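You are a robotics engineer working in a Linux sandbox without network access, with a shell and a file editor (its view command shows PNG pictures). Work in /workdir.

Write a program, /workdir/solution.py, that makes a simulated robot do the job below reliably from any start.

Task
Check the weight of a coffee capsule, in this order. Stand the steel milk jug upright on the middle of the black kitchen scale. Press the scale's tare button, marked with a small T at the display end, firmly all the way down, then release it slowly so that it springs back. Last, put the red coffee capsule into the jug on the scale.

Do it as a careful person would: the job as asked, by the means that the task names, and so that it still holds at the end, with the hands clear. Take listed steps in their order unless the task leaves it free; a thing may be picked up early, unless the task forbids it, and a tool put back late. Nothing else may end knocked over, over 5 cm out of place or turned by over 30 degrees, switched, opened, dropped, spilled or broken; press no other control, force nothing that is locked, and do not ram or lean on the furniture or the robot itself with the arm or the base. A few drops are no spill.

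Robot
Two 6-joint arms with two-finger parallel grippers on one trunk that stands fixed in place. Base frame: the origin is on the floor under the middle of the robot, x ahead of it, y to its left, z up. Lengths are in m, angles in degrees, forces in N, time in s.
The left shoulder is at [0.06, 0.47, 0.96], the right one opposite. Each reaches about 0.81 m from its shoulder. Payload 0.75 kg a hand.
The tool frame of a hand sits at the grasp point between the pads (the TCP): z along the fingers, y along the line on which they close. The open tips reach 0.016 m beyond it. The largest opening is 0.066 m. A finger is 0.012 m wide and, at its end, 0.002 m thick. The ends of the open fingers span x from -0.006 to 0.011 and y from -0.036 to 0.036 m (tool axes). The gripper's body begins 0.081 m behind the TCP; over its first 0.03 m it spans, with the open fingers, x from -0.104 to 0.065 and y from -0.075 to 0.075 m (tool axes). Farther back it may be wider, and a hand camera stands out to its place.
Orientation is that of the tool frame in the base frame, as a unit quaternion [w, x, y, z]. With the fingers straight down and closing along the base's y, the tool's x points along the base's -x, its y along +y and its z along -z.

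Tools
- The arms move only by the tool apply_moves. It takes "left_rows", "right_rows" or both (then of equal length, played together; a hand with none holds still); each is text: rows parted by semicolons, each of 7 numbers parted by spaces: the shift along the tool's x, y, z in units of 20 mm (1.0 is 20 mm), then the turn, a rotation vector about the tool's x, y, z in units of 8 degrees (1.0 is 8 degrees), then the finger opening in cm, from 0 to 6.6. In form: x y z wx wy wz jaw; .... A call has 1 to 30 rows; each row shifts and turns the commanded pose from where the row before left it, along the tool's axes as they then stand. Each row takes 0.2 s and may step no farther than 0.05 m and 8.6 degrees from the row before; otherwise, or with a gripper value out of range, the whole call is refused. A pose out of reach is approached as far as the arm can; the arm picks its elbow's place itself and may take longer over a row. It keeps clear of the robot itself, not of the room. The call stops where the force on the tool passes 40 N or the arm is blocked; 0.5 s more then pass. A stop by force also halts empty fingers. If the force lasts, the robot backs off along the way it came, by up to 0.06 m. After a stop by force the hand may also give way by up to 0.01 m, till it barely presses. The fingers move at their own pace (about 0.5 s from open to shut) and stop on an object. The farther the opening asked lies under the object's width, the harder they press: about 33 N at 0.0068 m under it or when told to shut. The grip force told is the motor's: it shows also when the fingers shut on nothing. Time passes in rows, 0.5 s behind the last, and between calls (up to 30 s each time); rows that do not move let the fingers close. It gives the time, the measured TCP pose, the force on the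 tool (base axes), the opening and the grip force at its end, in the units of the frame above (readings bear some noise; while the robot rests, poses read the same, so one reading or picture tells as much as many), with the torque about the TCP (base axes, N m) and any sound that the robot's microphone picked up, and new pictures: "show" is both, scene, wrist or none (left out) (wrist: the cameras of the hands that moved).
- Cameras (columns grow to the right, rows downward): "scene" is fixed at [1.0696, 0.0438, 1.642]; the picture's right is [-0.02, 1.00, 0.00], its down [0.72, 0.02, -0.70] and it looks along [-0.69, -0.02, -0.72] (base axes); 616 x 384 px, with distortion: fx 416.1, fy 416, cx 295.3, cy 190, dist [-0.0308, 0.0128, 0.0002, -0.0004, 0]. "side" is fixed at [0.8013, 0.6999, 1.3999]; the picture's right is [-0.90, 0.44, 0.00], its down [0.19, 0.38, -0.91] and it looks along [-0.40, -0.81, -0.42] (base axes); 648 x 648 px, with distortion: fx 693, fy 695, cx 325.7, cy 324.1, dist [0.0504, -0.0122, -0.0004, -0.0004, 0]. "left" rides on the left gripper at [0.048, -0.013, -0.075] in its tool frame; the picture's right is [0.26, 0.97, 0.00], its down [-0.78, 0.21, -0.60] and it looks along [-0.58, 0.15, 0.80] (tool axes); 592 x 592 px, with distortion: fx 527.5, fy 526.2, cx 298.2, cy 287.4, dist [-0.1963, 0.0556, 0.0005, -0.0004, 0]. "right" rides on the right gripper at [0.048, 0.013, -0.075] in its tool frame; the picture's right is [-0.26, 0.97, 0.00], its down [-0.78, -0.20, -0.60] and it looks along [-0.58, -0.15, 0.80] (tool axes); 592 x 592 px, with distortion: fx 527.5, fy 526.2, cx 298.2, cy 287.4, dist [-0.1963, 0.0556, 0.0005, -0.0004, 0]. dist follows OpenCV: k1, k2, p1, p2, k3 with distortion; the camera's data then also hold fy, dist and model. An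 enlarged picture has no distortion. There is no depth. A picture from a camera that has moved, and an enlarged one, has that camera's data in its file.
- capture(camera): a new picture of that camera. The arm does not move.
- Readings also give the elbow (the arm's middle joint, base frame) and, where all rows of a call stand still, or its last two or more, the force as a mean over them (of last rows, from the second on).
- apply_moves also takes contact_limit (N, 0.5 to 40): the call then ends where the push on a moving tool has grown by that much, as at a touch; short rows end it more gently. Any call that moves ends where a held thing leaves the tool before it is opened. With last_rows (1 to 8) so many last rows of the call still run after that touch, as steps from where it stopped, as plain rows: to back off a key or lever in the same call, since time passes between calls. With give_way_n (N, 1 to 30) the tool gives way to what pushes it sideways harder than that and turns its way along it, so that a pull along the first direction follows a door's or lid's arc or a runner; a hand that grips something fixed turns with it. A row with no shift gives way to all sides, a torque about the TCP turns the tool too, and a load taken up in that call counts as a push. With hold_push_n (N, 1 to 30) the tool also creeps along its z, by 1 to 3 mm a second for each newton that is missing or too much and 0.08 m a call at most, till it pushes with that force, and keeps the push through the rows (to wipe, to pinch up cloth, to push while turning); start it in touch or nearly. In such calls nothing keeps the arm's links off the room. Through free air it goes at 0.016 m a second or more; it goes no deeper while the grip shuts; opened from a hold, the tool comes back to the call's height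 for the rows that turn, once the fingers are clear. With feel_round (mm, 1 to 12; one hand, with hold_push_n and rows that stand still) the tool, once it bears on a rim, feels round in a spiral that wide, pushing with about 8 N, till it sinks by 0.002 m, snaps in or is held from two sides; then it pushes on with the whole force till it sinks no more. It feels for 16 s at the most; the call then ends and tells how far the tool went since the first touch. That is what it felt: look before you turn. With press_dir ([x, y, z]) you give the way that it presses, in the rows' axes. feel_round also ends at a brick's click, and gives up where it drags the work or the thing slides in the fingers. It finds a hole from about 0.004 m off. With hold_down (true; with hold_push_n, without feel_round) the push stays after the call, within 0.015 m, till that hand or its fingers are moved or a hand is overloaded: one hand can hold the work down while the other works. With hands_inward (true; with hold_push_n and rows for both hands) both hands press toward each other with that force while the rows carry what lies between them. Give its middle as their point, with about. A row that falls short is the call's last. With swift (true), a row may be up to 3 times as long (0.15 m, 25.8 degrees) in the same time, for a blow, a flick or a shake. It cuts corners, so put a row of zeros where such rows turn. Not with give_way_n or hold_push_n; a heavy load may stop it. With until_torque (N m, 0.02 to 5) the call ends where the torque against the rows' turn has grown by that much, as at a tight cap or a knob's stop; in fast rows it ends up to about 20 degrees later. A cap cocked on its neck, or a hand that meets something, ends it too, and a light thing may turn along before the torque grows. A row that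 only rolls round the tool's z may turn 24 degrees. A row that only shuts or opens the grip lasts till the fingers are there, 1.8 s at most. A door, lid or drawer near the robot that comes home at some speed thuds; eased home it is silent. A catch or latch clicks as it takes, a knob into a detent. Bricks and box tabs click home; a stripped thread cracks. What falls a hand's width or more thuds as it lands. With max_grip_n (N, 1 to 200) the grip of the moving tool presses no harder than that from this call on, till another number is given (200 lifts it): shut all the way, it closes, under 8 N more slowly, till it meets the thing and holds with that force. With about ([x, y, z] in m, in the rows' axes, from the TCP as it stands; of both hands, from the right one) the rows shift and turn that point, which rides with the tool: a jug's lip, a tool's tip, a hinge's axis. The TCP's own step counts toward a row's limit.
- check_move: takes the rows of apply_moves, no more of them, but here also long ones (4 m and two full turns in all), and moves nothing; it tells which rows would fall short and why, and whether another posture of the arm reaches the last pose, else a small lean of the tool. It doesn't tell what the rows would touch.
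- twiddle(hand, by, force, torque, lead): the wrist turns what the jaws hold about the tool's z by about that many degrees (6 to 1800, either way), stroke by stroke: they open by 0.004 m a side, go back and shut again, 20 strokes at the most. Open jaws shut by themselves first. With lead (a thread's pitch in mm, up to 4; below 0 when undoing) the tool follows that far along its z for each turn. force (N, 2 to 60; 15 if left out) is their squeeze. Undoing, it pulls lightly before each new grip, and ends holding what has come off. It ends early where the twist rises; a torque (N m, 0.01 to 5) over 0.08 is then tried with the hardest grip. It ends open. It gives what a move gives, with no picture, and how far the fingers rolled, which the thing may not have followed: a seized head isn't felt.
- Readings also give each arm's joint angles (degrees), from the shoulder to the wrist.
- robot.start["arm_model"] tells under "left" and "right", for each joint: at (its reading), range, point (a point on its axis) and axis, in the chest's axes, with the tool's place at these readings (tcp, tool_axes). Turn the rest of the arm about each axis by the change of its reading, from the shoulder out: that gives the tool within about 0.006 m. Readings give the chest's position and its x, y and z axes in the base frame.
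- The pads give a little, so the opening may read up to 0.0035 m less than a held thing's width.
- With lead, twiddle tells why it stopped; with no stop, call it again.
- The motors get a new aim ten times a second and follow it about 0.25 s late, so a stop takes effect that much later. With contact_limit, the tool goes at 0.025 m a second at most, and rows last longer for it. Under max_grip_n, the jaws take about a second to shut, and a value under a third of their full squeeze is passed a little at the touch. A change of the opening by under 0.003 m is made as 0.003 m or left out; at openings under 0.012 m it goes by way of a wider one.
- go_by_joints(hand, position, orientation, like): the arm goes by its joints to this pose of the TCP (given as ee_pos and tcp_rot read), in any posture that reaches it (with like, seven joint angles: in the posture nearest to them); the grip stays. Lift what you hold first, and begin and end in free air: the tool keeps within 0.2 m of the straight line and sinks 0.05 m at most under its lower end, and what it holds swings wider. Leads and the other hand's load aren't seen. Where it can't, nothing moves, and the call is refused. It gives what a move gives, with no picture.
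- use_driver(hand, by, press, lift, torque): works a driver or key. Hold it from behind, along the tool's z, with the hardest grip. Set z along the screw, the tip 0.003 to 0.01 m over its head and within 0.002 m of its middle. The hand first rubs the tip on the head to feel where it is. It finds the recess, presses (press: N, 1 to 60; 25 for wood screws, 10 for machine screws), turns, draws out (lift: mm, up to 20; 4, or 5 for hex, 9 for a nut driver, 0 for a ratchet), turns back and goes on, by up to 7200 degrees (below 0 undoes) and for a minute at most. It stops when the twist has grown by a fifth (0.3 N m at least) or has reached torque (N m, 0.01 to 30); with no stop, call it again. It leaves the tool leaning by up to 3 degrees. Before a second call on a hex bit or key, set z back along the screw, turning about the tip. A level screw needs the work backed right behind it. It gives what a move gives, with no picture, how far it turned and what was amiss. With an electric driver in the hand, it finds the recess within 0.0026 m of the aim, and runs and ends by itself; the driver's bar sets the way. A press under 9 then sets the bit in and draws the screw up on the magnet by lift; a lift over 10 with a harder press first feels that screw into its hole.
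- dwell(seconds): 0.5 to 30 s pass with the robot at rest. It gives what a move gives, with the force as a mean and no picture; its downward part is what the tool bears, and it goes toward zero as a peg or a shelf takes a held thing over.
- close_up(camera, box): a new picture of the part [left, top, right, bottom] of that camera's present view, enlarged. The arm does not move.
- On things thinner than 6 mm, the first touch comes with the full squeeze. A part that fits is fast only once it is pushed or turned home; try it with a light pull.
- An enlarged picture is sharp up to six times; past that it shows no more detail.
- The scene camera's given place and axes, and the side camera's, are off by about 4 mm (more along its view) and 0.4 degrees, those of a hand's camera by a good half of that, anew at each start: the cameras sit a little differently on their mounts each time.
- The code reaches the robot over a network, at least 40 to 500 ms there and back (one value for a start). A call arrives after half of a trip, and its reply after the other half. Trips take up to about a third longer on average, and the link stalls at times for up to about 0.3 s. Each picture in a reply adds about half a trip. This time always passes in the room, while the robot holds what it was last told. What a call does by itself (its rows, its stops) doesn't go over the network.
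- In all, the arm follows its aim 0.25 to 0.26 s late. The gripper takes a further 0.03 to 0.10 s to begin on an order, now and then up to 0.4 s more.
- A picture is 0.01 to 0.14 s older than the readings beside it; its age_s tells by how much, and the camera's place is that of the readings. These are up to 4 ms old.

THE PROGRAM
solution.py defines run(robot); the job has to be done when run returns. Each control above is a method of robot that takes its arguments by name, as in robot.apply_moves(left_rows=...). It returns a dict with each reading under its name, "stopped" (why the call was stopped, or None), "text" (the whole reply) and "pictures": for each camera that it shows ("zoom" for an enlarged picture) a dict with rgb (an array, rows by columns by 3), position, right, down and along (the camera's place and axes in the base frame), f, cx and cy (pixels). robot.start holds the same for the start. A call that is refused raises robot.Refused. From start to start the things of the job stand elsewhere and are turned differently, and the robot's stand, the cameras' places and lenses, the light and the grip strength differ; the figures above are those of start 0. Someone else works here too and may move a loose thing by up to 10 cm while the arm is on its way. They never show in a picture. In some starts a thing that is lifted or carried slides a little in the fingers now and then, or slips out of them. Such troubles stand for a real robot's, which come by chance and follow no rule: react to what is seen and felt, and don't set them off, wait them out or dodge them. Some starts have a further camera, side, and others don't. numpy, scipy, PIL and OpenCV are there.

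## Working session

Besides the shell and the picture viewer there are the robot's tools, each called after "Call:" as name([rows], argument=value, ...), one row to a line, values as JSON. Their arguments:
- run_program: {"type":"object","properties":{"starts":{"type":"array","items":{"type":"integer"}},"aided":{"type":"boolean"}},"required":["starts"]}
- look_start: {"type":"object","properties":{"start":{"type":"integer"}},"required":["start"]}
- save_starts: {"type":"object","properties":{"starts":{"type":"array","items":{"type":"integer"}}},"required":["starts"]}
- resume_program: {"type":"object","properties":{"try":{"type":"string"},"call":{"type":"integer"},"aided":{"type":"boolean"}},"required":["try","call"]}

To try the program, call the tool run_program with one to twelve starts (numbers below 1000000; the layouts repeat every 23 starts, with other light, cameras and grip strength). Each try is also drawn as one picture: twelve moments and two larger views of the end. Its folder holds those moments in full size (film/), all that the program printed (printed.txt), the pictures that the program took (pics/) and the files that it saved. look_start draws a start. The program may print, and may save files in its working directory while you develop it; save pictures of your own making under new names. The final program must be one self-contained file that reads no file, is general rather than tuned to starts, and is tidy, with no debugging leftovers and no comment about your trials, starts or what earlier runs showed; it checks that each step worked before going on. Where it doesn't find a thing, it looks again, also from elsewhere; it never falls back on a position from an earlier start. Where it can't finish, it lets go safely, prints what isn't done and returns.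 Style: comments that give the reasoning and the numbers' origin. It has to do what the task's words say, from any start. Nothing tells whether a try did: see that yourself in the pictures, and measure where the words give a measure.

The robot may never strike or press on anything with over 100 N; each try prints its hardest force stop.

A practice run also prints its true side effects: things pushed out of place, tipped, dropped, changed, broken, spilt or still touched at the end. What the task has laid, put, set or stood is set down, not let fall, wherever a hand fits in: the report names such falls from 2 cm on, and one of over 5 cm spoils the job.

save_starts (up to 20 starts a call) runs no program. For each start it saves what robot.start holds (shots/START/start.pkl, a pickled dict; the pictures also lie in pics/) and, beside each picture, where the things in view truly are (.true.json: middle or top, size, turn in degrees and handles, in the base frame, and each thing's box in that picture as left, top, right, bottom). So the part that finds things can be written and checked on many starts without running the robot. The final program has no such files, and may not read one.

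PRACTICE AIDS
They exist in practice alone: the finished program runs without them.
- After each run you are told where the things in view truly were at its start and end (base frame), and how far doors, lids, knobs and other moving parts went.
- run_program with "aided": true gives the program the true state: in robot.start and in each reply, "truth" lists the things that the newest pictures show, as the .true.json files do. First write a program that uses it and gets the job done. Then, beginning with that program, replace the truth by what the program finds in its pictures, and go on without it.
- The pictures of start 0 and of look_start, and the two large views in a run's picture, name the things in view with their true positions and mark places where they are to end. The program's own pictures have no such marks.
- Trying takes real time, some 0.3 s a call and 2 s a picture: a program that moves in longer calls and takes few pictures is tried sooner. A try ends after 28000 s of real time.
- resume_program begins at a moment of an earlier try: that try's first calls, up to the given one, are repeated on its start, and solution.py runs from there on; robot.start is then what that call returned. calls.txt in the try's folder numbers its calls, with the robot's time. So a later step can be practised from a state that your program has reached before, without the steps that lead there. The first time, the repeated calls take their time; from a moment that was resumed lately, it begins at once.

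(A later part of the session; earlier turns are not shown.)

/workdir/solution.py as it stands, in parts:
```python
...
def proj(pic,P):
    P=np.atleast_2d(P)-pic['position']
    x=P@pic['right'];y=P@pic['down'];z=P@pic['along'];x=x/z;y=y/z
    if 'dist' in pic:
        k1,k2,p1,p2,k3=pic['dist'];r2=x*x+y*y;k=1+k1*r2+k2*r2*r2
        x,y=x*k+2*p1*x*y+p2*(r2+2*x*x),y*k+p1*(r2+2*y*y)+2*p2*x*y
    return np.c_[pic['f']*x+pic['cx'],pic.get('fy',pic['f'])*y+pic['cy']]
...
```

View /workdir/dev/m0.png

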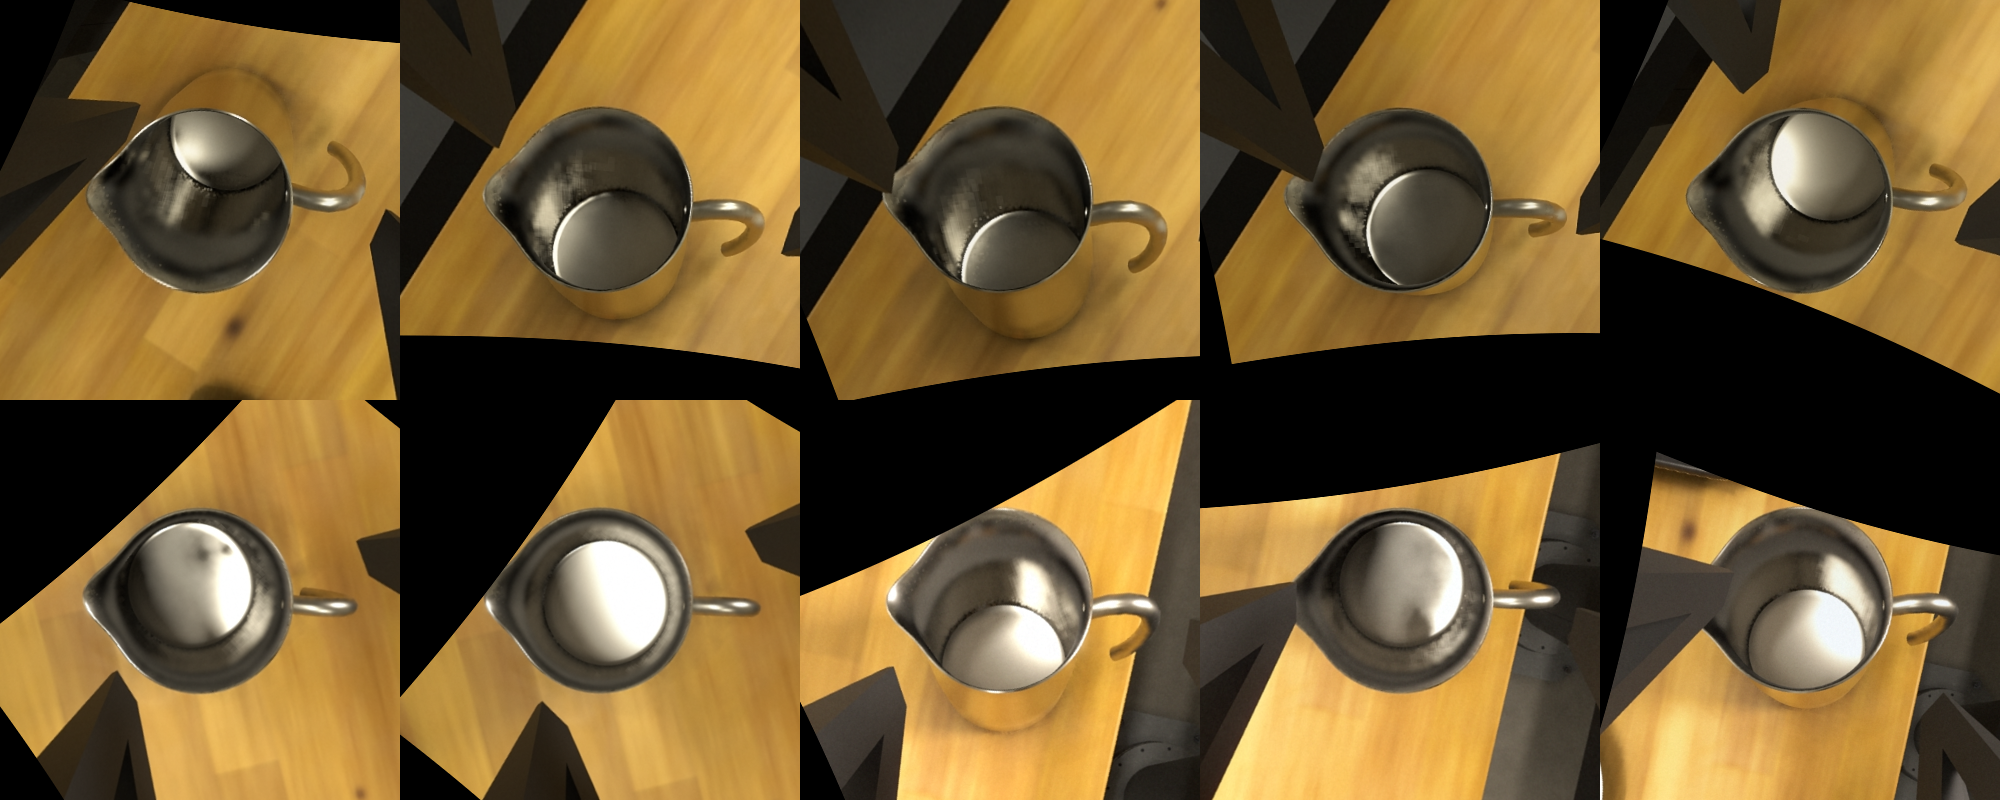

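```bash
mkdir -p /workdir/src && cd /workdir/src && cat > 10_geometry.py <<'E'
import cv2
import numpy as np
from scipy.spatial.transform import Rotation

DEG = np.pi / 180
X, Y, Z = 0, 1, 2


class Trouble(Exception):
    """A step that cannot be done; its text tells why."""


# ---------------------------------------------------------------- poses
# Poses are 4x4 matrices, in metres and radians. Most helpers also take stacks of them.

def shift(x=0.0, y=0.0, z=0.0):
    pose = np.tile(np.eye(4), np.broadcast(x, y, z).shape + (1, 1))
    pose[..., X, 3], pose[..., Y, 3], pose[..., Z, 3] = x, y, z
    return pose


def turn(axis, angle):
    pose = np.tile(np.eye(4), np.shape(angle) + (1, 1))
    i, j = (axis + 1) % 3, (axis + 2) % 3
    pose[..., i, i] = pose[..., j, j] = np.cos(angle)
    pose[..., j, i], pose[..., i, j] = np.sin(angle), -np.sin(angle)
    return pose


def pose_of(position, rotation):
    pose = shift(*position)
    pose[:3, :3] = rotation.as_matrix()
    return pose


def from_step(step):
    """The pose for a shift and a rotation vector."""
    return pose_of(step[:3], Rotation.from_rotvec(step[3:]))


def step_between(a, b):
    """The shift and rotation vector, in a's axes, that lead from pose a to pose b."""
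    pose = np.linalg.inv(a) @ b
    return np.r_[pose[:3, 3], Rotation.from_matrix(pose[:3, :3]).as_rotvec()]


def place(pose, points):
    """Points given in the frame of a pose, in the frame that the pose is given in."""
    return points @ np.swapaxes(pose[..., :3, :3], -1, -2) + pose[..., None, :3, 3]


def norm(vectors):
    return np.linalg.norm(vectors, axis=-1)


def wrap(angle):
    return (angle + np.pi) % (2 * np.pi) - np.pi


def bearing(vector):
    return np.arctan2(vector[..., Y], vector[..., X])


# ---------------------------------------------------------------- the arms' build
# Lengths and ranges follow robot.start["arm_model"]. Joints here are: waist, rise of the
# upper arm, bend of the elbow, forearm roll, wrist pitch and wrist roll.

SHOULDER = {"left": np.array([0.06, 0.47, 0.96]), "right": np.array([0.06, -0.47, 0.96])}
UPPER_ARM, FOREARM, HAND_LENGTH = 0.3058, 0.300, 0.200
# The ranges are cut by about 4 degrees to leave room for corrections. Elbow and wrist pitch
# stay farther from straight, where the arm would lose a direction of motion.
LOWEST = np.array([-150, 12, 15, -150, 10, -171]) * DEG
HIGHEST = np.array([150, 150, 150, 150, 122, 171]) * DEG
FLANGE_TO_TOOL = shift(HAND_LENGTH) @ turn(Y, 90 * DEG)


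def forward(side, joints):
    """The tool's pose at these joint angles."""
    waist, rise, bend, roll, pitch, spin = np.moveaxis(joints, -1, 0)
    return (shift(*SHOULDER[side]) @ turn(Z, waist) @ turn(Y, -rise) @ shift(UPPER_ARM)
            @ turn(Y, bend) @ shift(FOREARM) @ turn(X, roll) @ turn(Y, pitch) @ turn(X, spin)
            @ FLANGE_TO_TOOL)


def inverse(side, tool):
    """The elbow-up joint angles for a tool pose. Out of reach, the bend comes out below 0."""
    flange = tool @ np.linalg.inv(FLANGE_TO_TOOL)
    wrist = flange[..., :3, 3] - SHOULDER[side]
    cosine = (norm(wrist) ** 2 - UPPER_ARM ** 2 - FOREARM ** 2) / (2 * UPPER_ARM * FOREARM)
    bend = np.arccos(np.clip(cosine, -1, 1)) - np.maximum(cosine - 1, 0)
    rise = np.arcsin(wrist[..., Z] / norm(wrist)) + np.arctan2(
        FOREARM * np.sin(bend), UPPER_ARM + FOREARM * np.cos(bend))
    waist = bearing(wrist)
    rest = turn(Y, rise - bend) @ turn(Z, -waist) @ flange
    return np.stack([waist, rise, bend, np.arctan2(rest[..., Y, X], -rest[..., Z, X]),
                     np.arccos(np.clip(rest[..., X, X], -1, 1)),
                     np.arctan2(rest[..., X, Y], rest[..., X, Z])], axis=-1)


def leeway(joints):
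    """How far the tightest joint is from the end of its range; below 0 if beyond it."""
    return np.minimum(joints - LOWEST, HIGHEST - joints).min(axis=-1)


# A fingertip as its own camera shows it, in tool axes: it ends at z = 15.2 mm and spans
# x = -1.2 to 8.1 mm. Toward the palm the finger widens by these slopes, to -x and +x,
# and its inner and outer faces draw away from the other finger.
TIP_Z, TIP_BACK, TIP_FRONT, TIP_THICKNESS = 0.0152, -0.0012, 0.0081, 0.0025
SLOPE_BACK, SLOPE_FRONT, SLOPE_INNER, SLOPE_OUTER = 0.357, 0.21, 0.096, 0.418
TIPS = shift((TIP_BACK + TIP_FRONT) / 2, 0, TIP_Z)
WIDE_OPEN = 0.066


def finger_corners(opening, side, back):
    """The four corners of a finger's cross-section, `back` metres behind its tip."""
    back = np.asarray(back, float)
    xs = TIP_BACK - SLOPE_BACK * back, TIP_FRONT + SLOPE_FRONT * back
    ys = 0.0003 + SLOPE_INNER * back, TIP_THICKNESS + SLOPE_OUTER * back
    return np.array([np.stack([x, side * (opening / 2 + y), TIP_Z - back], axis=-1)
                     for x in xs for y in ys])


def hand_at(point, heading, lean, roll=0.0):
    """The tool pose with the middle of the fingertips at a point. The fingers point down,
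    and forward along `heading` by `lean`; without roll the hand's camera is underneath."""
    point = np.asarray(point, float)
    return (shift(point[..., X], point[..., Y], point[..., Z]) @ turn(Z, heading)
            @ turn(Y, np.pi - np.asarray(lean)) @ turn(Z, roll) @ np.linalg.inv(TIPS))
E
cat > 20_arm.py <<'E'


# ---------------------------------------------------------------- moving an arm

# A moving joint trails its aim by its friction, and shoulder and elbow also sag. These are
# the measured means; each arm learns what differs from them as it moves.
FRICTION = np.array([0.22, 1.1, 0.62, 0.35, 0.35, 0.35]) * DEG


def sag(joints):
    upper, fore = np.cos(joints[1]), np.cos(joints[1] - joints[2])
    return np.array([0, 0.25 - 1.11 * upper - 1.17 * fore, 0.5, 0, 0, 0]) * DEG


class Arm:
    """Drives one arm through joint angles, so that its readings come to rest at them."""

    def __init__(self, robot, side):
        self.robot, self.side = robot, side
        self.read(robot.start)
        self.jaw = self.opening
        self.aim = self.tool                # the commanded pose, which rows go on from
        self.lead_range = np.array([-FRICTION, FRICTION])
        start = View(side, robot.start["pictures"][side])
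        self.mount = np.linalg.inv(self.tool) @ start.pose

    def read(self, reply):
        w, x, y, z = reply[f"{self.side}_tcp_rot"]
        self.tool = pose_of(reply[f"{self.side}_ee_pos"], Rotation.from_quat([x, y, z, w]))
        self.joints = inverse(self.side, self.tool)
        self.opening = reply[f"{self.side}_opening"]

    def go_by_joints(self, tool):
        """Moves in free air and leaves the commanded pose known for certain."""
        x, y, z, w = Rotation.from_matrix(tool[:3, :3]).as_quat().tolist()
        self.read(self.robot.go_by_joints(hand=self.side, position=tool[:3, 3].tolist(),
                                          orientation=[w, x, y, z]))
        self.aim = tool

    def play(self, aims, pace, **options):
        """Commands these joint angles in turn, at `pace` metres a row at most.
        Tells whether all rows were run."""
        rows, poses = [], [self.aim]
        last = inverse(self.side, self.aim)
        for aim in aims:
            # Steps stay a little under the 8.6 degrees that a row may turn.
            ends = forward(self.side, np.linspace(last, aim, 9))
            steps = np.array([step_between(a, b) for a, b in zip(ends, ends[1:])])
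            count = max(norm(steps[:, :3]).sum() / pace, norm(steps[:, 3:]).sum() / (7 * DEG))
            poses.extend(forward(self.side, np.linspace(last, aim, int(count) + 2)[1:]))
            last = aim
        for a, b in zip(poses, poses[1:]):
            row = step_between(a, b) / np.repeat([0.02, 8 * DEG], 3)
            rows.append(" ".join(f"{value:.5f}" for value in [*row, self.jaw * 100]))
        for first in range(0, len(rows), 30):
            batch = rows[first:first + 30]
            reply = self.robot.apply_moves(**{f"{self.side}_rows": ";".join(batch)}, **options)
            self.read(reply)
            self.aim = poses[first + len(batch)]
            if reply["stopped"]:
                self.aim = self.tool
                return False
        return True

    def follow(self, path, pace=0.03, learn=True):
        """Moves through a list of joint angles. Tells whether it got through unstopped."""
        at, aims = self.joints, []
        lead = inverse(self.side, self.aim) - at + sag(at)
        for joints in path:
            # A joint that turns back must have its aim swung through the friction first.
            # The factor 20 has that done within the first 0.1 degrees.
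            swung = np.clip(lead + 20 * (joints - at), *self.lead_range)
            if np.any(abs(swung - lead) > FRICTION) and abs(joints - at).max() > 3 * DEG:
                aims.append(at - sag(at) + swung)
            at, lead = joints, swung
            aims.append(at - sag(at) + lead)
        done = self.play(aims, pace)
        if done and learn:
            # Half of the miss is taken as lasting, since it also holds noise; part of that
            # is taken to hold for the other direction as well, as a load's sag does.
            miss = np.clip(at - self.joints, -DEG, DEG)
            sliding = np.isclose(lead, self.lead_range)
            self.lead_range += miss * (0.5 * sliding + 0.2 * sliding[::-1])
            self.lead_range[1] = np.maximum(self.lead_range[1], self.lead_range[0] + FRICTION / 2)
        return done

    def set_jaw(self, opening, force=200):
        self.jaw = opening
        self.play([inverse(self.side, self.aim)], 0.03, max_grip_n=force)
E
cat > 30_vision.py <<'E'


# ---------------------------------------------------------------- the things' shapes
# Measured in enlarged pictures. A thing's frame sits under its middle, on what it stands on.

SCALE_HALF, SCALE_CORNER, SCALE_TOP, SCALE_GLASS = (0.11, 0.085), 0.02, 0.018, 0.004
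# The scale's x runs away from the display end. The pan is the part beyond the display.
DISPLAY, DISPLAY_HALF = (-0.0868, 0.0), (0.012, 0.030)
BUTTON, PAN = np.array([-0.0865, -0.055, 0.021]), np.array([0.018, 0.0, SCALE_TOP])
# The jug's x runs toward its handle, a bent tube whose middle line is given as (x, z).
JUG_HEIGHT, JUG_RIM, JUG_FOOT = 0.091, 0.037, 0.039
HANDLE = np.array([(38, 80), (44, 83.5), (52, 85), (60, 82), (66, 75), (70, 60), (69, 45),
                   (63, 30)]) / 1000
HANDLE_RADIUS = 0.0042
# The capsule's flange and cup as (radius, height).
CAPSULE_FLANGE = np.array([(18.5, 0), (18.5, 1)]) / 1000
CAPSULE_CUP = np.array([(15, 1), (14.4, 6), (13.7, 11), (12.9, 16), (12, 21), (7, 26)]) / 1000


def rings(profile, count=36):
    """Points on a round body, given as (radius, height) pairs."""
    angle = np.linspace(0, 2 * np.pi, count, endpoint=False)
    return np.concatenate([np.c_[r * np.cos(angle), r * np.sin(angle), np.full(count, z)]
                           for r, z in profile])


def rounded_box(half, corner, spacing):
    """A rectangle's outline with round corners: points (x, y), counterclockwise."""
    angle = np.linspace(0, 2 * np.pi, 401)
    ray = np.c_[np.cos(angle), np.sin(angle)]
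    line = np.sign(ray) * (np.array(half) - corner) + corner * ray
    run = np.r_[0, np.cumsum(norm(np.diff(line, axis=0)))]
    spots = np.arange(0, run[-1], spacing)
    return np.c_[np.interp(spots, run, line[:, X]), np.interp(spots, run, line[:, Y])]


# An outline is a list of edges, each (cue, points, tangents, outward directions). The cue
# names what changes in a picture on crossing the edge outward; see View.edge_strength.

def loop_edge(cue, line, height):
    points = np.c_[line, np.full(len(line), height)]
    tangents = np.roll(points, -1, axis=0) - np.roll(points, 1, axis=0)
    return cue, points, tangents, np.cross(tangents, [0, 0, 1])


def scale_outline(eye):
    body = loop_edge("to wood", rounded_box(SCALE_HALF, SCALE_CORNER, 0.006), SCALE_TOP)
    # On the near side the glass shows its edge, so the outline runs along its underside.
    body[1][((eye - body[1]) * body[3]).sum(axis=1) > 0, Z] -= SCALE_GLASS
    return [body, loop_edge("to dark", rounded_box(DISPLAY_HALF, 1e-4, 0.004) + DISPLAY, SCALE_TOP)]


def jug_outline(eye):
    """The steel outside mirrors the table and hardly shows. The mouth and the top of the
    handle mirror the room and show no colour."""
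    angle = np.linspace(-np.pi, np.pi, 90, endpoint=False)
    radius = JUG_RIM + 0.0093 * np.exp(-(wrap(angle - np.pi) / (17.5 * DEG)) ** 2)   # the spout
    edges = [loop_edge("rim", radius[:, None] * np.c_[np.cos(angle), np.sin(angle)], JUG_HEIGHT)]
    x = np.linspace(0.044, 0.063, 7)
    middle = np.c_[x, 0 * x, np.interp(x, *HANDLE[:5].T)]
    tangents = np.gradient(middle, axis=0)
    across = np.cross(tangents, eye - middle)
    across /= norm(across)[:, None]
    return edges + [("to wood", middle + out * HANDLE_RADIUS, tangents, out)
                    for out in (across, -across)]


def capsule_outline(eye):
    """The parts of the flange's and the cup's outlines that the other does not cover."""
    sight = -eye / norm(eye)
    right = np.cross(sight, [0.01, 0, 1])
    axes = np.array([right, np.cross(sight, right)]) / norm(right)
    hulls = []
    for profile in CAPSULE_FLANGE, CAPSULE_CUP:
        points = rings(profile)
        seen = np.float32(1000 * (points - eye) @ axes.T / ((points - eye) @ sight)[:, None])
        order = cv2.convexHull(seen, returnPoints=False).ravel()
        hulls.append((points[order], seen[order]))
    edges = []
    for (points, seen), (_, other) in zip(hulls, hulls[::-1]):
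        free = [cv2.pointPolygonTest(other, tuple(spot), False) < 0 for spot in seen]
        tangents = np.roll(points, -1, axis=0) - np.roll(points, 1, axis=0)
        edges.append(("from red", points[free], tangents[free], (points - points.mean(0))[free]))
    return edges


def fingers_outline(opening):
    """Each finger's two edges and its tip, as the hand's camera sees them against wood."""
    edges = []
    for side in 1, -1:
        corners = finger_corners(opening, side, np.linspace(0.003, 0.035, 12))
        tip = finger_corners(opening, side, 0.0)
        for line, out in ((corners[3], (1, 0, 0)), (corners[0], (0, -side, 0)),
                          (np.linspace(tip[0], tip[2], 6)[1:-1], (0, -side, 0.3))):
            edges.append(("to wood", line, np.gradient(line, axis=0), np.tile(out, (len(line), 1))))
    return edges


OUTLINE = {"scale": scale_outline, "jug": jug_outline, "capsule": capsule_outline}
OUTLINE_HEIGHT = {"scale": SCALE_TOP, "jug": JUG_HEIGHT, "capsule": 0.012}


# ---------------------------------------------------------------- pictures

def sample(image, spots):
    return cv2.remap(image, np.float32(spots), None, cv2.INTER_LINEAR)


class View:
    """A picture, freed of distortion, in three measures that the light hardly changes."""

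    def __init__(self, camera, picture):
        self.camera = camera
        axes = np.c_[picture["right"], picture["down"], picture["along"]]
        self.pose = pose_of(picture["position"], Rotation.from_matrix(axes))
        rgb = np.float32(picture["rgb"])
        f, cx, cy = picture["f"], picture["cx"], picture["cy"]
        pad = 40                            # pixels, for the corners that straightening moves out
        self.focal, self.centre = f, np.array([cx + pad, cy + pad])
        maps = cv2.initUndistortRectifyMap(
            np.array([[f, 0, cx], [0, picture.get("fy", f), cy], [0, 0, 1]]),
            np.array(picture.get("dist", [0] * 5), float), None,
            np.array([[f, 0, cx + pad], [0, f, cy + pad], [0, 0, 1]]),
            (rgb.shape[1] + 2 * pad, rgb.shape[0] + 2 * pad), cv2.CV_32FC2)[0]
        self.visible = cv2.erode(sample(np.ones(rgb.shape[:2], np.float32), maps), np.ones((7, 7)))
        self.rgb = cv2.GaussianBlur(sample(rgb, maps), (0, 0), 0.8)
        red, green, blue = np.moveaxis(self.rgb, -1, 0)
        # Wood comes to about 0.45 in `wood` and grey things to 0.1; the capsule comes to 0.5
        # in `red` and wood to 0.1. The 60 keeps grain in the dark from counting as colour.
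        self.wood = (red - blue) / (red + blue + 60)
        self.red = (red - green) / (red + green + 60)
        self.light = np.sqrt(self.rgb.mean(axis=2) / 255)

    def project(self, points):
        """Pixels of points in the camera's frame; those behind it land far outside."""
        return self.focal * points[..., :2] / np.maximum(points[..., 2:], 1e-4) + self.centre

    def hide(self, points, margin):
        """Marks what a convex body, given in the camera's frame, covers."""
        if points[:, Z].max() > 0.01:
            hull = cv2.convexHull(np.int32(self.project(points[points[:, Z] > 0.01])))
            cv2.fillConvexPoly(self.visible, hull, 0)
            cv2.polylines(self.visible, [hull], True, 0, 2 * margin)

    def edge_strength(self, cue, lines):
        """The step over two pixels along lines of pixels that cross an edge outward."""
        def step(image):
            values = sample(image, lines)
            return values[:, 2:] - values[:, :-2]
        if cue == "rim":
            return np.maximum(step(self.wood), -0.6 * step(self.light))
        return {"to wood": lambda: step(self.wood), "to dark": lambda: -step(self.light),
                "from red": lambda: -step(self.red)}[cue]()

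    def find_edges(self, pose, edges, reach):
        """Looks for an outline up to `reach` pixels from where `pose` puts it. Gives, for the
        points found: the point, the edge's normal and its pixel; and the number in view."""
        found, in_view = [], 0
        offsets = np.arange(-reach - 1, reach + 2)
        for cue, points, tangents, outward in edges:
            if len(points) == 0:
                continue
            spots = self.project(place(pose, points))
            along, out = (self.project(place(pose, points + 1e-3 * d)) - spots
                          for d in (tangents, outward))
            normals = along[:, ::-1] * (1, -1) / (norm(along)[:, None] + 1e-12)
            normals *= np.sign((normals * out).sum(axis=1))[:, None]
            lines = spots[:, None] + offsets[:, None] * normals[:, None]
            seen = sample(self.visible, lines).min(axis=1) > 0.5
            strength = self.edge_strength(cue, lines)
            # Of two edges alike, the nearer is taken; a parabola places it between pixels.
            weighted = strength * (1 - 0.4 * abs(offsets[1:-1]) / reach)
            best = np.clip(weighted.argmax(axis=1), 1, 2 * reach - 1)
            a, b, c = (strength[np.arange(len(best)), best + k] for k in (-1, 0, 1))
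            offset = best - reach + np.clip((a - c) / np.minimum(2 * (a + c) - 4 * b, -1e-6), -1, 1)
            good = seen & (b > 0.04)        # wood grain and picture noise stay under this
            found.append((points[good], normals[good], (spots + offset[:, None] * normals)[good]))
            in_view += seen.sum()
        return *(np.concatenate(part) for part in zip(*found)), in_view

    def fit(self, outline, guess, spread, start, reach):
        """Fits a thing's pose in the camera's frame to its outline. The fit begins at `start`
        and is drawn toward `guess` as far as the covariance `spread` says. Gives the step from
        the guess, the picture's information about it, the share of the outline in view that
        fits, and the share that is in view."""
        step, prior = step_between(guess, start), np.linalg.inv(spread)
        millimetre = self.focal * 0.001 / norm(start[:3, 3])       # in pixels
        tolerance = max(1.0, 0.5 * millimetre)
        for width in np.geomspace(max(reach * 1000 * millimetre, 3), 2 * tolerance + 1, 4):
            pose = guess @ from_step(step)
            edges = outline(np.linalg.inv(pose)[:3, 3])
            points, normals, pixels, in_view = self.find_edges(pose, edges, round(width))
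            if len(points) < 8:
                return step, np.zeros((6, 6)), 0.0, 0.0

            def misses(step):
                seen = self.project(place(guess @ from_step(step), points))
                return ((seen - pixels) * normals).sum(axis=1)

            for scale in np.geomspace(max(width / 2, tolerance), max(width / 5, tolerance), 4):
                miss = misses(step)
                slopes = np.array([misses(step + 1e-6 * d) - miss for d in np.eye(6)]).T / 1e-6
                # Outliers fade out. Neighbours err alike, so four count as one.
                weights = 1 / (1 + (miss / scale) ** 2) ** 2 / (4 * scale ** 2)
                information = slopes.T @ (weights[:, None] * slopes)
                step = step - np.linalg.solve(information + prior,
                                              slopes.T @ (weights * miss) + prior @ step)
        support = (abs(misses(step)) < tolerance).sum() / in_view
        return step, information, support, in_view / sum(len(edge[1]) for edge in edges)

    def search(self, name, camera, centre, span, count):
        """Seeks a thing in a bird's-eye map of the plane of its outline, `span` metres to each
        side of `centre`. Gives the likeliest places as (x, y, yaw)."""
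        cell = 0.002
        size = round({"scale": 0.145, "jug": 0.07, "capsule": 0.03}[name] / cell)
        axis = np.arange(-round(span / cell) - size, round(span / cell) + size + 1) * cell
        grid = np.stack(np.broadcast_arrays(axis, axis[:, None], 0.0), axis=-1) + centre
        pixels = self.project(place(np.linalg.inv(camera), grid))
        seen = cv2.erode(sample(self.visible, pixels), np.ones((7, 7)))

        def slope(image):
            # Slopes are capped, so that a long faint edge outweighs a short strong one.
            flat = cv2.GaussianBlur(sample(image, pixels), (0, 0), 1.3)
            both = np.stack(np.gradient(flat)[::-1], axis=-1)
            return both * (seen / np.maximum(norm(both), 0.04))[..., None]

        if name == "capsule":
            redness = np.clip(sample(self.red, pixels) / 0.15 - 1.3, 0, 1) * seen
            scores = [cv2.GaussianBlur(redness, (0, 0), 0.012 / cell)[size:-size, size:-size]]
            yaws = [0.0]
        else:
            field = np.float32(np.dstack([slope(self.wood), slope(self.light)]))
            yaws, scores = np.arange(0, 360, 5 if name == "scale" else 10) * DEG, []
            for yaw in yaws:
                pattern = np.zeros((2 * size + 1, 2 * size + 1, 4), np.float32)
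                for cue, points, _, outward in OUTLINE[name](np.array([0, 0, 1.0])):
                    column, row = np.int32(np.round(place(turn(Z, yaw), points)[:, :2] / cell)).T
                    out = place(turn(Z, yaw), outward / norm(outward)[:, None])[:, :2]
                    np.add.at(pattern, (row + size, column + size),
                              np.c_[0 * out, -out] if cue == "to dark" else np.c_[out, 0 * out])
                scores.append(cv2.matchTemplate(field, pattern, cv2.TM_CCORR))
        best, which = np.max(scores, axis=0), np.argmax(scores, axis=0)
        places = []
        while len(places) < count and best.max() > 0:
            row, column = np.unravel_index(best.argmax(), best.shape)
            places.append(np.r_[grid[row + size, column + size, :2], yaws[which[row, column]]])
            cv2.circle(best, (int(column), int(row)), round(0.02 / cell), 0, -1)
        return places
E
cat > 40_belief.py <<'E'


# ---------------------------------------------------------------- what is where

class Belief:
    """A Kalman filter over the things' places and over what is wrong with the readings.

    The hands lie degrees off their readings, but mostly by a steady error in each joint. So
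    every sighting corrects those errors along with the thing's place, and a hand's own last
    look decides where it stands against the thing that it is about to touch."""

    # Joint errors and a shift of the arm: these give the "2 to 6 degrees" of the robot's data.
    ARM = np.r_[np.array([0.8, 0.8, 0.8, 2.2, 2.2, 2.2]) * DEG, [0.002] * 3]
    # How much of that changes with posture, between two looks.
    DRIFT = np.r_[np.array([0.04, 0.06, 0.06, 0.15, 0.15, 0.15]) * DEG, [0.0004] * 3]
    FIXED_CAMERA = np.r_[0.004, 0.004, 0.006, [0.4 * DEG] * 3]     # from the robot's data
    HAND_CAMERA = FIXED_CAMERA / 2
    # What one sighting errs by, however sharp the picture: the shapes are not exact.
    SIGHTING = np.r_[[0.0006] * 3, 0.8 * DEG, 0.8 * DEG, 0.3 * DEG]
    LOST = np.r_[0.03, 0.03, 20 * DEG]

    def __init__(self):
        # The worktop is first taken to lie 6 cm under the shoulders, give or take 2 cm.
        spreads = {"table": [0.02], "scale": self.LOST, "jug": self.LOST, "capsule": self.LOST,
                   "scene camera": self.FIXED_CAMERA, "side camera": self.FIXED_CAMERA}
        for side in SHOULDER:
            spreads.update({side: self.ARM, f"{side} camera": self.HAND_CAMERA})
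        ends = np.cumsum([len(spread) for spread in spreads.values()])
        self.part = {name: np.arange(end - len(spreads[name]), end)
                     for name, end in zip(spreads, ends)}
        self.cover = np.diag(np.concatenate(list(spreads.values())) ** 2)
        self.state = np.zeros(ends[-1])
        self.state[self.part["table"]] = SHOULDER["left"][Z] - 0.06
        self.stands_on = {}                 # the things found, and their feet's height over the table

    def __getitem__(self, name):
        return self.state[self.part[name]]

    @property
    def table(self):
        return self["table"][0]

    def thing(self, name):
        x, y, yaw = self[name]
        return shift(x, y, self.table + self.stands_on[name]) @ turn(Z, yaw)

    def tool(self, side, joints):
        """Where the tool truly is at these readings."""
        return shift(*self[side][6:]) @ forward(side, joints + self[side][:6])

    def joints(self, side, tool):
        """The readings at which the tool is truly at this pose."""
        return inverse(side, shift(*-self[side][6:]) @ tool) - self[side][:6]

    def camera(self, view):
        pose = view.pose
        if view.camera in SHOULDER:
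            pose = self.tool(view.camera, inverse(view.camera, view.tool)) @ view.mount
        return pose @ from_step(self[f"{view.camera} camera"])

    def drift(self, side):
        self.cover[self.part[side], self.part[side]] += self.DRIFT ** 2

    def put(self, name, spot, height, spread):
        """Forgets a thing's place and takes this (x, y, yaw) for it."""
        part = self.part[name]
        self.state[part], self.stands_on[name] = spot, height
        self.cover[part, :] = self.cover[:, part] = 0
        self.cover[part, part] = np.square(spread)

    def expect(self, pose_now):
        """A pose that depends on the state, its slopes by the state, and its covariance."""
        state, pose, slopes = self.state, pose_now(), []
        for nudge in 1e-6 * np.eye(len(state)):
            self.state = state + nudge
            slopes.append(step_between(pose, pose_now()) / 1e-6)
        self.state, slopes = state, np.array(slopes).T
        return pose, slopes, slopes @ self.cover @ slopes.T

    def correct(self, slopes, spread, step, information):
        """The Kalman update, in a form that lets a picture tell nothing about some direction."""
        link = self.cover @ slopes.T
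        self.state = self.state + link @ np.linalg.solve(spread, step)
        self.cover -= link @ np.linalg.solve(information @ spread + np.eye(6), information) @ link.T
        self.cover = (self.cover + self.cover.T) / 2

    def see_fingers(self, view, opening):
        """Finds how a hand's camera sits against its fingers. Tells whether they showed."""
        guess, slopes, spread = self.expect(lambda: np.linalg.inv(
            view.mount @ from_step(self[f"{view.camera} camera"])))
        spread += np.diag(self.SIGHTING / 10) ** 2
        step, information, support, _ = view.fit(lambda eye: fingers_outline(opening), guess,
                                                 spread, guess, 0.005)
        if support > 0.7:
            self.correct(slopes, spread, step, information)
        return support > 0.7

    def see(self, view, name, centre, span, height=0.0):
        """Seeks a thing within `span` of the point `centre`, standing `height` over the table,
        and takes in what the picture tells. Tells whether it was found."""
        def in_camera():
            return np.linalg.inv(self.camera(view)) @ self.thing(name)

        before = self.state.copy(), self.cover.copy(), dict(self.stands_on)
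        plane = np.r_[centre[:2], self.table + height + OUTLINE_HEIGHT[name]]
        noise, trials = np.diag(self.SIGHTING) ** 2, []
        for spot in view.search(name, self.camera(view), plane, span, 3):
            self.put(name, spot, height, self.LOST)
            guess, slopes, spread = self.expect(in_camera)
            step, information, support, share = view.fit(OUTLINE[name], guess, spread + noise,
                                                         guess, 0.008)
            if share > 0.45:
                trials.append((support, spot, guess @ from_step(step),
                               (slopes, spread + noise, step, information)))
            if support > 0.8 and share > 0.45:
                break
        self.state, self.cover, self.stands_on = before
        if not trials or max(trial[0] for trial in trials) < 0.5:
            return False
        support, spot, found, update = max(trials, key=lambda trial: trial[0])
        if self.stands_on.get(name) == height:
            # If the picture fits as well with the thing where it was, it has not been moved,
            # and the sighting then also tells about the camera that took it.
            guess, slopes, spread = self.expect(in_camera)
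            step, information, kept, _ = view.fit(OUTLINE[name], guess, spread + noise, found, 0.002)
            if kept > support - 0.1 and step @ np.linalg.solve(spread + noise, step) < 25:
                self.correct(slopes, spread + noise, step, information)
                return True
        self.put(name, spot, height, self.LOST)
        self.correct(*update)
        return True
E
cd /workdir; cat > dev/build.sh <<'E'
#!/bin/bash
# usage: build.sh [appendix files...]
cd /workdir; cat src/[0-9]*.py > dev/sol.py; cat dev/sol.py "$@" > solution.py
E
chmod +x dev/build.sh; cat src/[0-9]*.py > dev/sol.py
cat > dev/tv.py <<'E'
import sys,pickle,json,time; sys.path.insert(0,'/workdir/dev')
from sol import *
np.set_printoptions(linewidth=200,suppress=True,precision=2)
def truth(things):
    out={}
    for t in things:
        y=t.get('yaw',0)*DEG
        if t['name']=='milk pitcher': out['jug']=np.r_[np.array(t['centre'][:2])-.0175*np.array([np.cos(y),np.sin(y)]),y]
        if t['name']=='coffee capsule': out['capsule']=np.r_[t['centre'][:2],0]
        if t['name']=='kitchen scale pan': y+=np.pi/2; out['scale']=np.r_[np.array(t['top'][:2])-.018*np.array([np.cos(y),np.sin(y)]),y]
    return out
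def err(b,n,t): d=b[n]-t[n]; return np.array([d[0]*1000,d[1]*1000,0 if n=='capsule' else wrap(d[2])/DEG])
def draw(v,b,names,im=None):
    im=np.uint8(v.rgb*(0.5+0.5*v.visible[...,None])) if im is None else im
    for n in names:
        if n not in b.stands_on: continue
        T=np.linalg.inv(b.camera(v))@b.thing(n)
        for e in OUTLINE[n](np.linalg.inv(T)[:3,3]):
            for u in v.project(place(T,e[1])):
                if abs(u).max()<3000: cv2.circle(im,tuple(int(a) for a in np.round(u*8)),10,(0,255,0),-1,shift=3)
    return im
def mont(ims,cols,size,name,h=None):
    h=h or size;rows=(len(ims)+cols-1)//cols;W=np.zeros((rows*h,cols*size,3),np.uint8)
    for i,im in enumerate(ims):
        k=min(size/im.shape[1],h/im.shape[0]);im=cv2.resize(im,None,fx=k,fy=k,interpolation=cv2.INTER_AREA)[:h,:size]
        W[(i//cols)*h:(i//cols)*h+im.shape[0],(i%cols)*size:(i%cols)*size+im.shape[1]]=im
    cv2.imwrite(name,W[...,::-1])
FITS=[]
_fit=View.fit
def fit(s,*a):
    r=_fit(s,*a); FITS.append((round(float(r[2]),2),round(float(r[3]),2))); return r
View.fit=fit
E
cat > dev/t1.py <<'E'
from tv import *
for s in range(40):
    d=pickle.load(open(f'shots/{s}/start.pkl','rb'));t=truth(json.load(open(f'shots/{s}/pics/000_scene.true.json'))['things'])
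    b=Belief();v=View('scene',d['pictures']['scene']);t0=time.time();o=[]
    for n in('scale','jug','capsule'):
        FITS.clear();ok=b.see(v,n,np.array([.45,0]),.45);o.append(f"{n} {err(b,n,t).round(0) if ok else None} {[f[0] for f in FITS]}")
    print(s,*o,round(b.table,3),round(time.time()-t0,1))
E
python3 dev/t1.py
```

```text
Still running in the background as job /tmp/bash_jobs.1000/3bea3ca27e65 (pid 2074).
```

```bash
cat /tmp/bash_jobs.1000/3bea3ca27e65/stdout /tmp/bash_jobs.1000/3bea3ca27e65/stderr; top -bn1 | head -15
```

```text
top - 23:42:01 up  1:00,  0 users,  load average: 1.00, 0.91, 0.55
Tasks: 83 total, 2 running, 81 sleep, 0 d-sleep, 0 stopped, 0 zombie
%Cpu(s): 51.2 us,  0.0 sy,  0.0 ni, 48.8 id,  0.0 wa,  0.0 hi,  0.0 si,  0.0 st 
MiB Mem :   3984.7 total,   3366.0 free,    469.7 used,    366.7 buff/cache     
MiB Swap:      0.0 total,      0.0 free,      0.0 used.   3515.0 avail Mem 

  PID USER      PR  NI    VIRT    RES    SHR S  %CPU  %MEM     TIME+ COMMAND
 2086 agent     20   0  607128 150672  50044 R  99.0   3.7  10:09.42 python3.13
  436 root      20   0   40024  24240   5560 S   4.9   0.6   0:40.47 python3.13
    1 root      10 -10   61768  11000   9120 S   0.0   0.3   0:12.96 process_a+
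    2 root      20   0       0      0      0 S   0.0   0.0   0:00.02 kthreadd
    3 root      20   0       0      0      0 S   0.0   0.0   0:00.00 pool_work+
    4 root       0 -20       0      0      0 I   0.0   0.0   0:00.00 kworker/R+
    5 root       0 -20       0      0      0 I   0.0   0.0   0:00.00 kworker/R+
    6 root       0 -20       0      0      0 I   0.0   0.0   0:00.00 kworker/R+
```

```bash
kill -- -$(cat /tmp/bash_jobs.1000/3bea3ca27e65/pid); cd /workdir; sed -i 's/for s in range(40):/for s in (eval(sys.argv[1]) if len(sys.argv)>1 else range(40)):/' dev/t1.py; timeout 100 python3 -u -m cProfile -s cumtime dev/t1.py "[0]" | head -30
```

```text
0 scale [-8.  2.  0.] [0.87] jug [-19.  -8.   1.] [0.26, 0.6, 0.24] capsule [-11.  -4.   0.] [1.0] 0.893 19.0
         665542 function calls (650875 primitive calls) in 19.606 seconds

   Ordered by: cumulative time

   ncalls  tottime  percall  cumtime  percall filename:lineno(function)
    379/1    0.005    0.000   19.607   19.607 {built-in method builtins.exec}
        1    0.001    0.001   19.607   19.607 t1.py:1(<module>)
        3    0.007    0.002   18.995    6.332 sol.py:563(see)
        3    0.028    0.009   18.810    6.270 sol.py:428(search)
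      108   17.366    0.161   17.366    0.161 {matchTemplate}
       56    0.004    0.000    1.639    0.029 __init__.py:1(<module>)
     2007    0.003    0.000    0.708    0.000 fromnumeric.py:51(_wrapfunc)
        3    0.000    0.000    0.700    0.233 fromnumeric.py:1250(argmax)
        4    0.103    0.026    0.699    0.175 fromnumeric.py:41(_wrapit)
       64    0.597    0.009    0.597    0.009 {method 'argmax' of 'numpy.ndarray' objects}
    472/1    0.004    0.000    0.578    0.578 <frozen importlib._bootstrap>:1349(_find_and_load)
    471/1    0.003    0.000    0.578    0.578 <frozen importlib._bootstrap>:1304(_find_and_load_unlocked)
    450/1    0.002    0.000    0.578    0.578 <frozen importlib._bootstrap>:911(_load_unlocked)
    365/1    0.001    0.000    0.578    0.578 <frozen importlib._bootstrap_external>:1017(exec_module)
   1109/3    0.003    0.000    0.578    0.193 <frozen importlib._bootstrap>:480(_call_with_frames_removed)
        1    0.000    0.000    0.577    0.577 tv.py:1(<module>)
        1    0.000    0.000    0.559    0.559 sol.py:1(<module>)
    454/7    0.001    0.000    0.524    0.075 {built-in method builtins.__import__}
     2464    0.455    0.000    0.455    0.000 {method 'reduce' of 'numpy.ufunc' objects}
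        6    0.000    0.000    0.413    0.069 fromnumeric.py:3052(max)
        9    0.000    0.000    0.413    0.046 fromnumeric.py:69(_wrapreduction)
    64/27    0.000    0.000    0.341    0.013 <frozen importlib._bootstrap_external>:1323(exec_module)
    64/27    0.014    0.000    0.340    0.013 {built-in method _imp.exec_dynamic}
   338/87    0.001    0.000    0.326    0.004 <frozen importlib._bootstrap>:1398(_handle_fromlist)
```

```bash
cd /workdir; python3 - <<'E'
s=open('src/30_vision.py').read()
a=s.index("        cell = 0.002\n"); b=s.index("        best, which = np.max")
s=s[:a]+'''        # The map's cells are as coarse as the thing allows; its rim holds a whole outline.
        cell, rim = {"scale": (0.004, 37), "jug": (0.0025, 28), "capsule": (0.003, 10)}[name]
        size = 2 * round(span / cell) + 1
        axis = (np.arange(size + 2 * rim) - size // 2 - rim) * cell
        grid = np.stack(np.broadcast_arrays(axis, axis[:, None], 0.0), axis=-1) + centre
        pixels = self.project(place(np.linalg.inv(camera), grid))
        seen = cv2.erode(sample(self.visible, pixels), np.ones((5, 5)))

        def slope(image):
            # Slopes are capped, so that a long faint edge outweighs a short strong one.
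            both = np.array(np.gradient(cv2.GaussianBlur(sample(image, pixels), (0, 0), 1.1)))
            return both[::-1] * seen / np.maximum(np.hypot(*both), 0.04)

        if name == "capsule":
            redness = np.clip(sample(self.red, pixels) / 0.15 - 1.3, 0, 1) * seen
            yaws, scores = [0.0], [cv2.GaussianBlur(redness, (0, 0), 4)[rim:-rim, rim:-rim]]
        else:
            yaws = np.arange(0, 360, 5 if name == "scale" else 10) * DEG
            scores = np.zeros((len(yaws), size, size), np.float32)
            for cue, points, _, outward in OUTLINE[name](np.array([0, 0, 1.0])):
                field = -slope(self.light) if cue == "to dark" else slope(self.wood)
                cells = np.int32(np.round(place(turn(Z, yaws), points[::2]) / cell)) + rim
                outs = place(turn(Z, yaws), (outward / norm(outward)[:, None])[::2]).tolist()
                for score, spots, directions in zip(scores, cells, outs):
                    for (column, row, _), (x, y, _) in zip(spots, directions):
                        window = field[:, row:row + size, column:column + size]
                        score += x * window[X] + y * window[Y]
'''+s[b:]
s=s.replace("grid[row + size, column + size, :2]","grid[row + rim, column + rim, :2]")
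open('src/30_vision.py','w').write(s)
E
dev/build.sh; timeout 500 python3 -u dev/t1.py
```

```text
0 scale [-8.  2.  0.] [0.87] jug None [0.34, 0.19, 0.25] capsule [-11.  -4.   0.] [1.0] 0.893 1.4
1 scale [-11.   3.   0.] [0.83] jug None [0.3, 0.27, 0.33] capsule [-14.  -1.   0.] [1.0] 0.879 1.3
2 scale [-14.  -7.   0.] [0.82] jug [-24. -12.  -4.] [0.69, 0.27, 0.29] capsule [-13. -12.   0.] [0.98] 0.879 1.3
3 scale [-2. 11.  0.] [0.77, 0.77, 0.35] jug [-4.  7.  3.] [0.83] capsule [0. 8. 0.] [1.0] 0.888 0.9
4 scale [-8. 20.  0.] [0.87] jug [-12.  21.   2.] [0.62, 0.38, 0.32] capsule [-9. 18.  0.] [0.98] 0.887 0.9
5 scale [-15.  11.   0.] [0.84] jug [-21.   6.   1.] [0.58, 0.31, 0.35] capsule [-22.   8.   0.] [1.0] 0.873 0.9
6 scale [ -4. -18.   0.] [0.85] jug [-16. -27.  -3.] [0.86] capsule [ -4. -24.   0.] [1.0] 0.883 1.0
7 scale [-9. -4. -0.] [0.85] jug [-26. -10.   1.] [0.62, 0.32, 0.32] capsule [-15.  -6.   0.] [1.0] 0.882 0.9
8 scale [ 3. -7.  1.] [0.79, 0.8, 0.34] jug [ -2. -24.   3.] [0.69, 0.39, 0.29] capsule [  2. -14.   0.] [1.0] 0.888 0.9
9 scale [-1. -8.  0.] [0.84] jug [-10. -16.  -3.] [0.24, 0.3, 0.72] capsule [ -5. -12.   0.] [1.0] 0.883 0.9
10 scale [-17.  -4.  -0.] [0.82] jug [-26.  -7. -79.] [0.55, 0.23, 0.29] capsule [-16.  -8.   0.] [1.0] 0.881 1.1
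11 scale [  0. -11.  -1.] [0.84] jug None [0.21, 0.27, 0.28] capsule [ -3. -17.   0.] [0.96] 0.889 0.9
12 scale [ 0. 23. -1.] [0.85] jug [-8. 16. -1.] [0.62, 0.35, 0.26] capsule [-5. 21.  0.] [1.0] 0.884 0.9
13 scale [ 8. -3.  0.] [0.84] jug [  5. -11.   1.] [0.64, 0.29, 0.28] capsule [  6. -10.   0.] [1.0] 0.885 0.9
14 scale [-19.  -7.   0.] [0.87] jug [-30. -18.   2.] [0.62, 0.31, 0.32] capsule [-20. -11.   0.] [1.0] 0.887 1.1
15 scale [-9. -7.  0.] [0.85] jug [-13. -15.   4.] [0.68, 0.52, 0.28] capsule [-13. -13.   0.] [1.0] 0.884 0.9
16 scale [ 8. -7.  0.] [0.95] jug [ 10. -14.   1.] [0.76, 0.29, 0.23] capsule [  7. -12.   0.] [1.0] 0.887 1.0
17 scale [  2. -15.   0.] [0.86] jug None [0.38, 0.3, 0.3] capsule [ -2. -20.   0.] [1.0] 0.884 1.0
18 scale [-11.  10.  -0.] [0.87] jug None [0.26, 0.18, 0.27] capsule [-16.   9.   0.] [0.48, 0.85] 0.883 1.2
19 scale [-21.  18.   0.] [0.86] jug [-24.   8.  -2.] [0.71, 0.28, 0.26] capsule [-17.  15.   0.] [1.0] 0.881 1.0
20 scale [-6. -9.  0.] [0.85] jug [-12. -14.   1.] [0.61, 0.29, 0.3] capsule [ -9. -14.   0.] [1.0] 0.892 0.9
21 scale [-13.  12.   0.] [0.64, 0.64, 0.64] jug [-15.   9.  -2.] [0.68, 0.3, 0.15] capsule [-12.   8.   0.] [1.0] 0.885 1.2
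22 scale [  3. -12.   1.] [0.98] jug [  6. -18.   6.] [0.73, 0.65, 0.34] capsule [  5. -18.   0.] [1.0] 0.88 1.0
23 scale [16. -9. -0.] [0.93] jug [   6.  -21. -152.] [0.56, 0.36, 0.35] capsule [ 16. -21.   0.] [1.0] 0.878 0.9
24 scale [ -0. -14.   0.] [0.97] jug None [0.43, 0.42, 0.39] capsule [ -1. -22.   0.] [0.92] 0.886 0.8
25 scale [  5. -23.   0.] [0.81] jug [  0. -36. -69.] [0.57, 0.42, 0.24] capsule [  5. -30.   0.] [0.96] 0.891 1.2
26 scale [-8.  7.  0.] [0.89] jug [-17.   3.  -3.] [0.69, 0.19, 0.25] capsule [-8.  2.  0.] [1.0] 0.877 0.8
27 scale [-19.   2.   0.] [0.87] jug [-30.   0.   3.] [0.54, 0.24, 0.24] capsule [-21.  -3.   0.] [0.59, 0.55, 0.0] 0.87 1.0
28 scale [-4.  4. -0.] [0.84] jug [-14.  -1.   1.] [0.59, 0.31, 0.3] capsule [-11.   0.   0.] [1.0] 0.877 0.9
29 scale [-14.  11.  -0.] [0.87] jug [-22.   6.  -3.] [0.75, 0.32, 0.35] capsule [-13.   6.   0.] [1.0] 0.88 0.9
30 scale [ 1.  6. -0.] [0.87] jug [-10.   3.   1.] [0.62, 0.31, 0.33] capsule [-3.  5.  0.] [1.0] 0.876 0.9
31 scale [-6. -4.  0.] [0.85] jug [-15. -18.   2.] [0.77, 0.31, 0.73] capsule [-10. -10.   0.] [1.0] 0.884 1.0
32 scale [-12.  24.  -0.] [0.87] jug [-18.  19.   0.] [0.53, 0.33, 0.26] capsule [-15.  22.   0.] [1.0] 0.889 1.2
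33 scale [-12.   5.   0.] [0.85] jug [-17.  -2.  -1.] [0.6, 0.29, 0.23] capsule [-11.   3.   0.] [1.0] 0.874 1.1
34 scale [-5.  4. -1.] [0.9] jug [-14.   2. -19.] [0.65, 0.23, 0.29] capsule [-6. -0.  0.] [1.0] 0.877 1.0
35 scale [-2.  4.  0.] [0.83] jug [-10.  -1.   5.] [0.67, 0.35, 0.27] capsule [-9. -1.  0.] [1.0] 0.886 1.0
36 scale [ -1. -10.   1.] [0.83] jug [-13. -19.  -1.] [0.73, 0.33, 0.28] capsule [ -3. -19.   0.] [1.0] 0.881 1.5
37 scale [ -6. -17.  -0.] [0.79, 0.79, 0.8] jug [-16. -24.  -7.] [0.73, 0.31, 0.3] capsule [ -9. -24.   0.] [0.96] 0.895 1.7
38 scale [-23.   6.   0.] [0.81] jug [-28.  -3.   6.] [0.61, 0.3, 0.21] capsule [-26.   1.   0.] [1.0] 0.88 1.5
39 scale [-11.   8.  -0.] [0.81] jug None [0.46, 0.33, 0.17] capsule [-5.  4.  0.] [0.53, 0.49, 0.38] 0.886 1.6
```

```bash
cd /workdir; python3 - <<'E'
s=open('src/30_vision.py').read()
a=s.index("        red, green, blue = np.moveaxis"); b=s.index("    def project")
s=s[:a]+'''        red, green, blue = np.moveaxis(self.rgb, -1, 0)
        # Measures for edges are linear in the colours, so that blur does not move an edge, and
        # are scaled by the brightest spot near by. The 60 keeps dark grain from counting.
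        near = cv2.GaussianBlur(cv2.dilate(red + green, np.ones((11, 11))), (0, 0), 2) + 60
        self.yellow = 1.3 * (red - blue) / near
        self.unred = 1.5 * (green - 0.3 * red) / near
        self.light = 0.6 * (red + green + blue) / near
        # Wood comes to about 0.45 in `wood` and grey things to 0.1; the capsule comes to 0.5
        # in `red` and wood to 0.1.
        self.wood = (red - blue) / (red + blue + 60)
        self.red = (red - green) / (red + green + 60)

'''+s[b:]
s=s.replace('''np.maximum(step(self.wood), -0.6 * step(self.light))''','''np.maximum(step(self.yellow), -0.4 * step(self.light))''')
s=s.replace('''{"to wood": lambda: step(self.wood),''','''{"to wood": lambda: step(self.yellow),''').replace("lambda: -step(self.red)}","lambda: step(self.unred)}")
open('src/30_vision.py','w').write(s)
E
dev/build.sh; cat > dev/t2.py <<'E'
from tv import *
ims=[]
for s in [0,1,11,17,18,24,39,10,23,25,9,27]:
    d=pickle.load(open(f'shots/{s}/start.pkl','rb'));t=truth(json.load(open(f'shots/{s}/pics/000_scene.true.json'))['things'])
    b=Belief();v=View('scene',d['pictures']['scene'])
    b.see(v,'scale',np.array([.45,0]),.45);im=np.uint8(v.rgb)
    C=v.search('jug',b.camera(v),np.array([.45,0,b.table+.091]),.45,6)
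    for k,c in enumerate(C):
        b.put('jug',c,0,b.LOST);draw(v,b,['jug'],im);u=v.project(place(np.linalg.inv(b.camera(v)),np.array([[c[0],c[1],b.table+.091]])))[0]
        cv2.putText(im,str(k),(int(u[0])-4,int(u[1])+4),0,.5,(255,0,255),1)
    print(s,b.table,[int(np.hypot(*(c-t['jug'])[:2])*1000) for c in C]);ims.append(im[40:-40,40:-40])
mont(ims,3,616,'dev/m0.png',384)
E
timeout 500 python3 -u dev/t2.py
```

```text
0 0.9065858152903263 [318, 417, 6, 386, 473, 255]
1 0.8890501683253337 [285, 411, 329, 440, 13, 96]
11 0.8956530402118642 [379, 368, 292, 261, 10, 218]
17 0.892989111791662 [455, 439, 512, 373, 10, 202]
18 0.8907956145624227 [228, 376, 320, 298, 237, 162]
24 0.8947543662649023 [6, 561, 578, 372, 457, 406]
39 0.8956438773811441 [2, 259, 347, 300, 191, 262]
10 0.8912938089910595 [8, 308, 210, 274, 86, 209]
23 0.8984730493472209 [4, 392, 381, 17, 308, 449]
25 0.8995439263068703 [16, 398, 328, 331, 254, 6]
9 0.8937049902840869 [229, 301, 8, 323, 221, 234]
27 0.8885513272131516 [9, 330, 167, 284, 235, 236]
```

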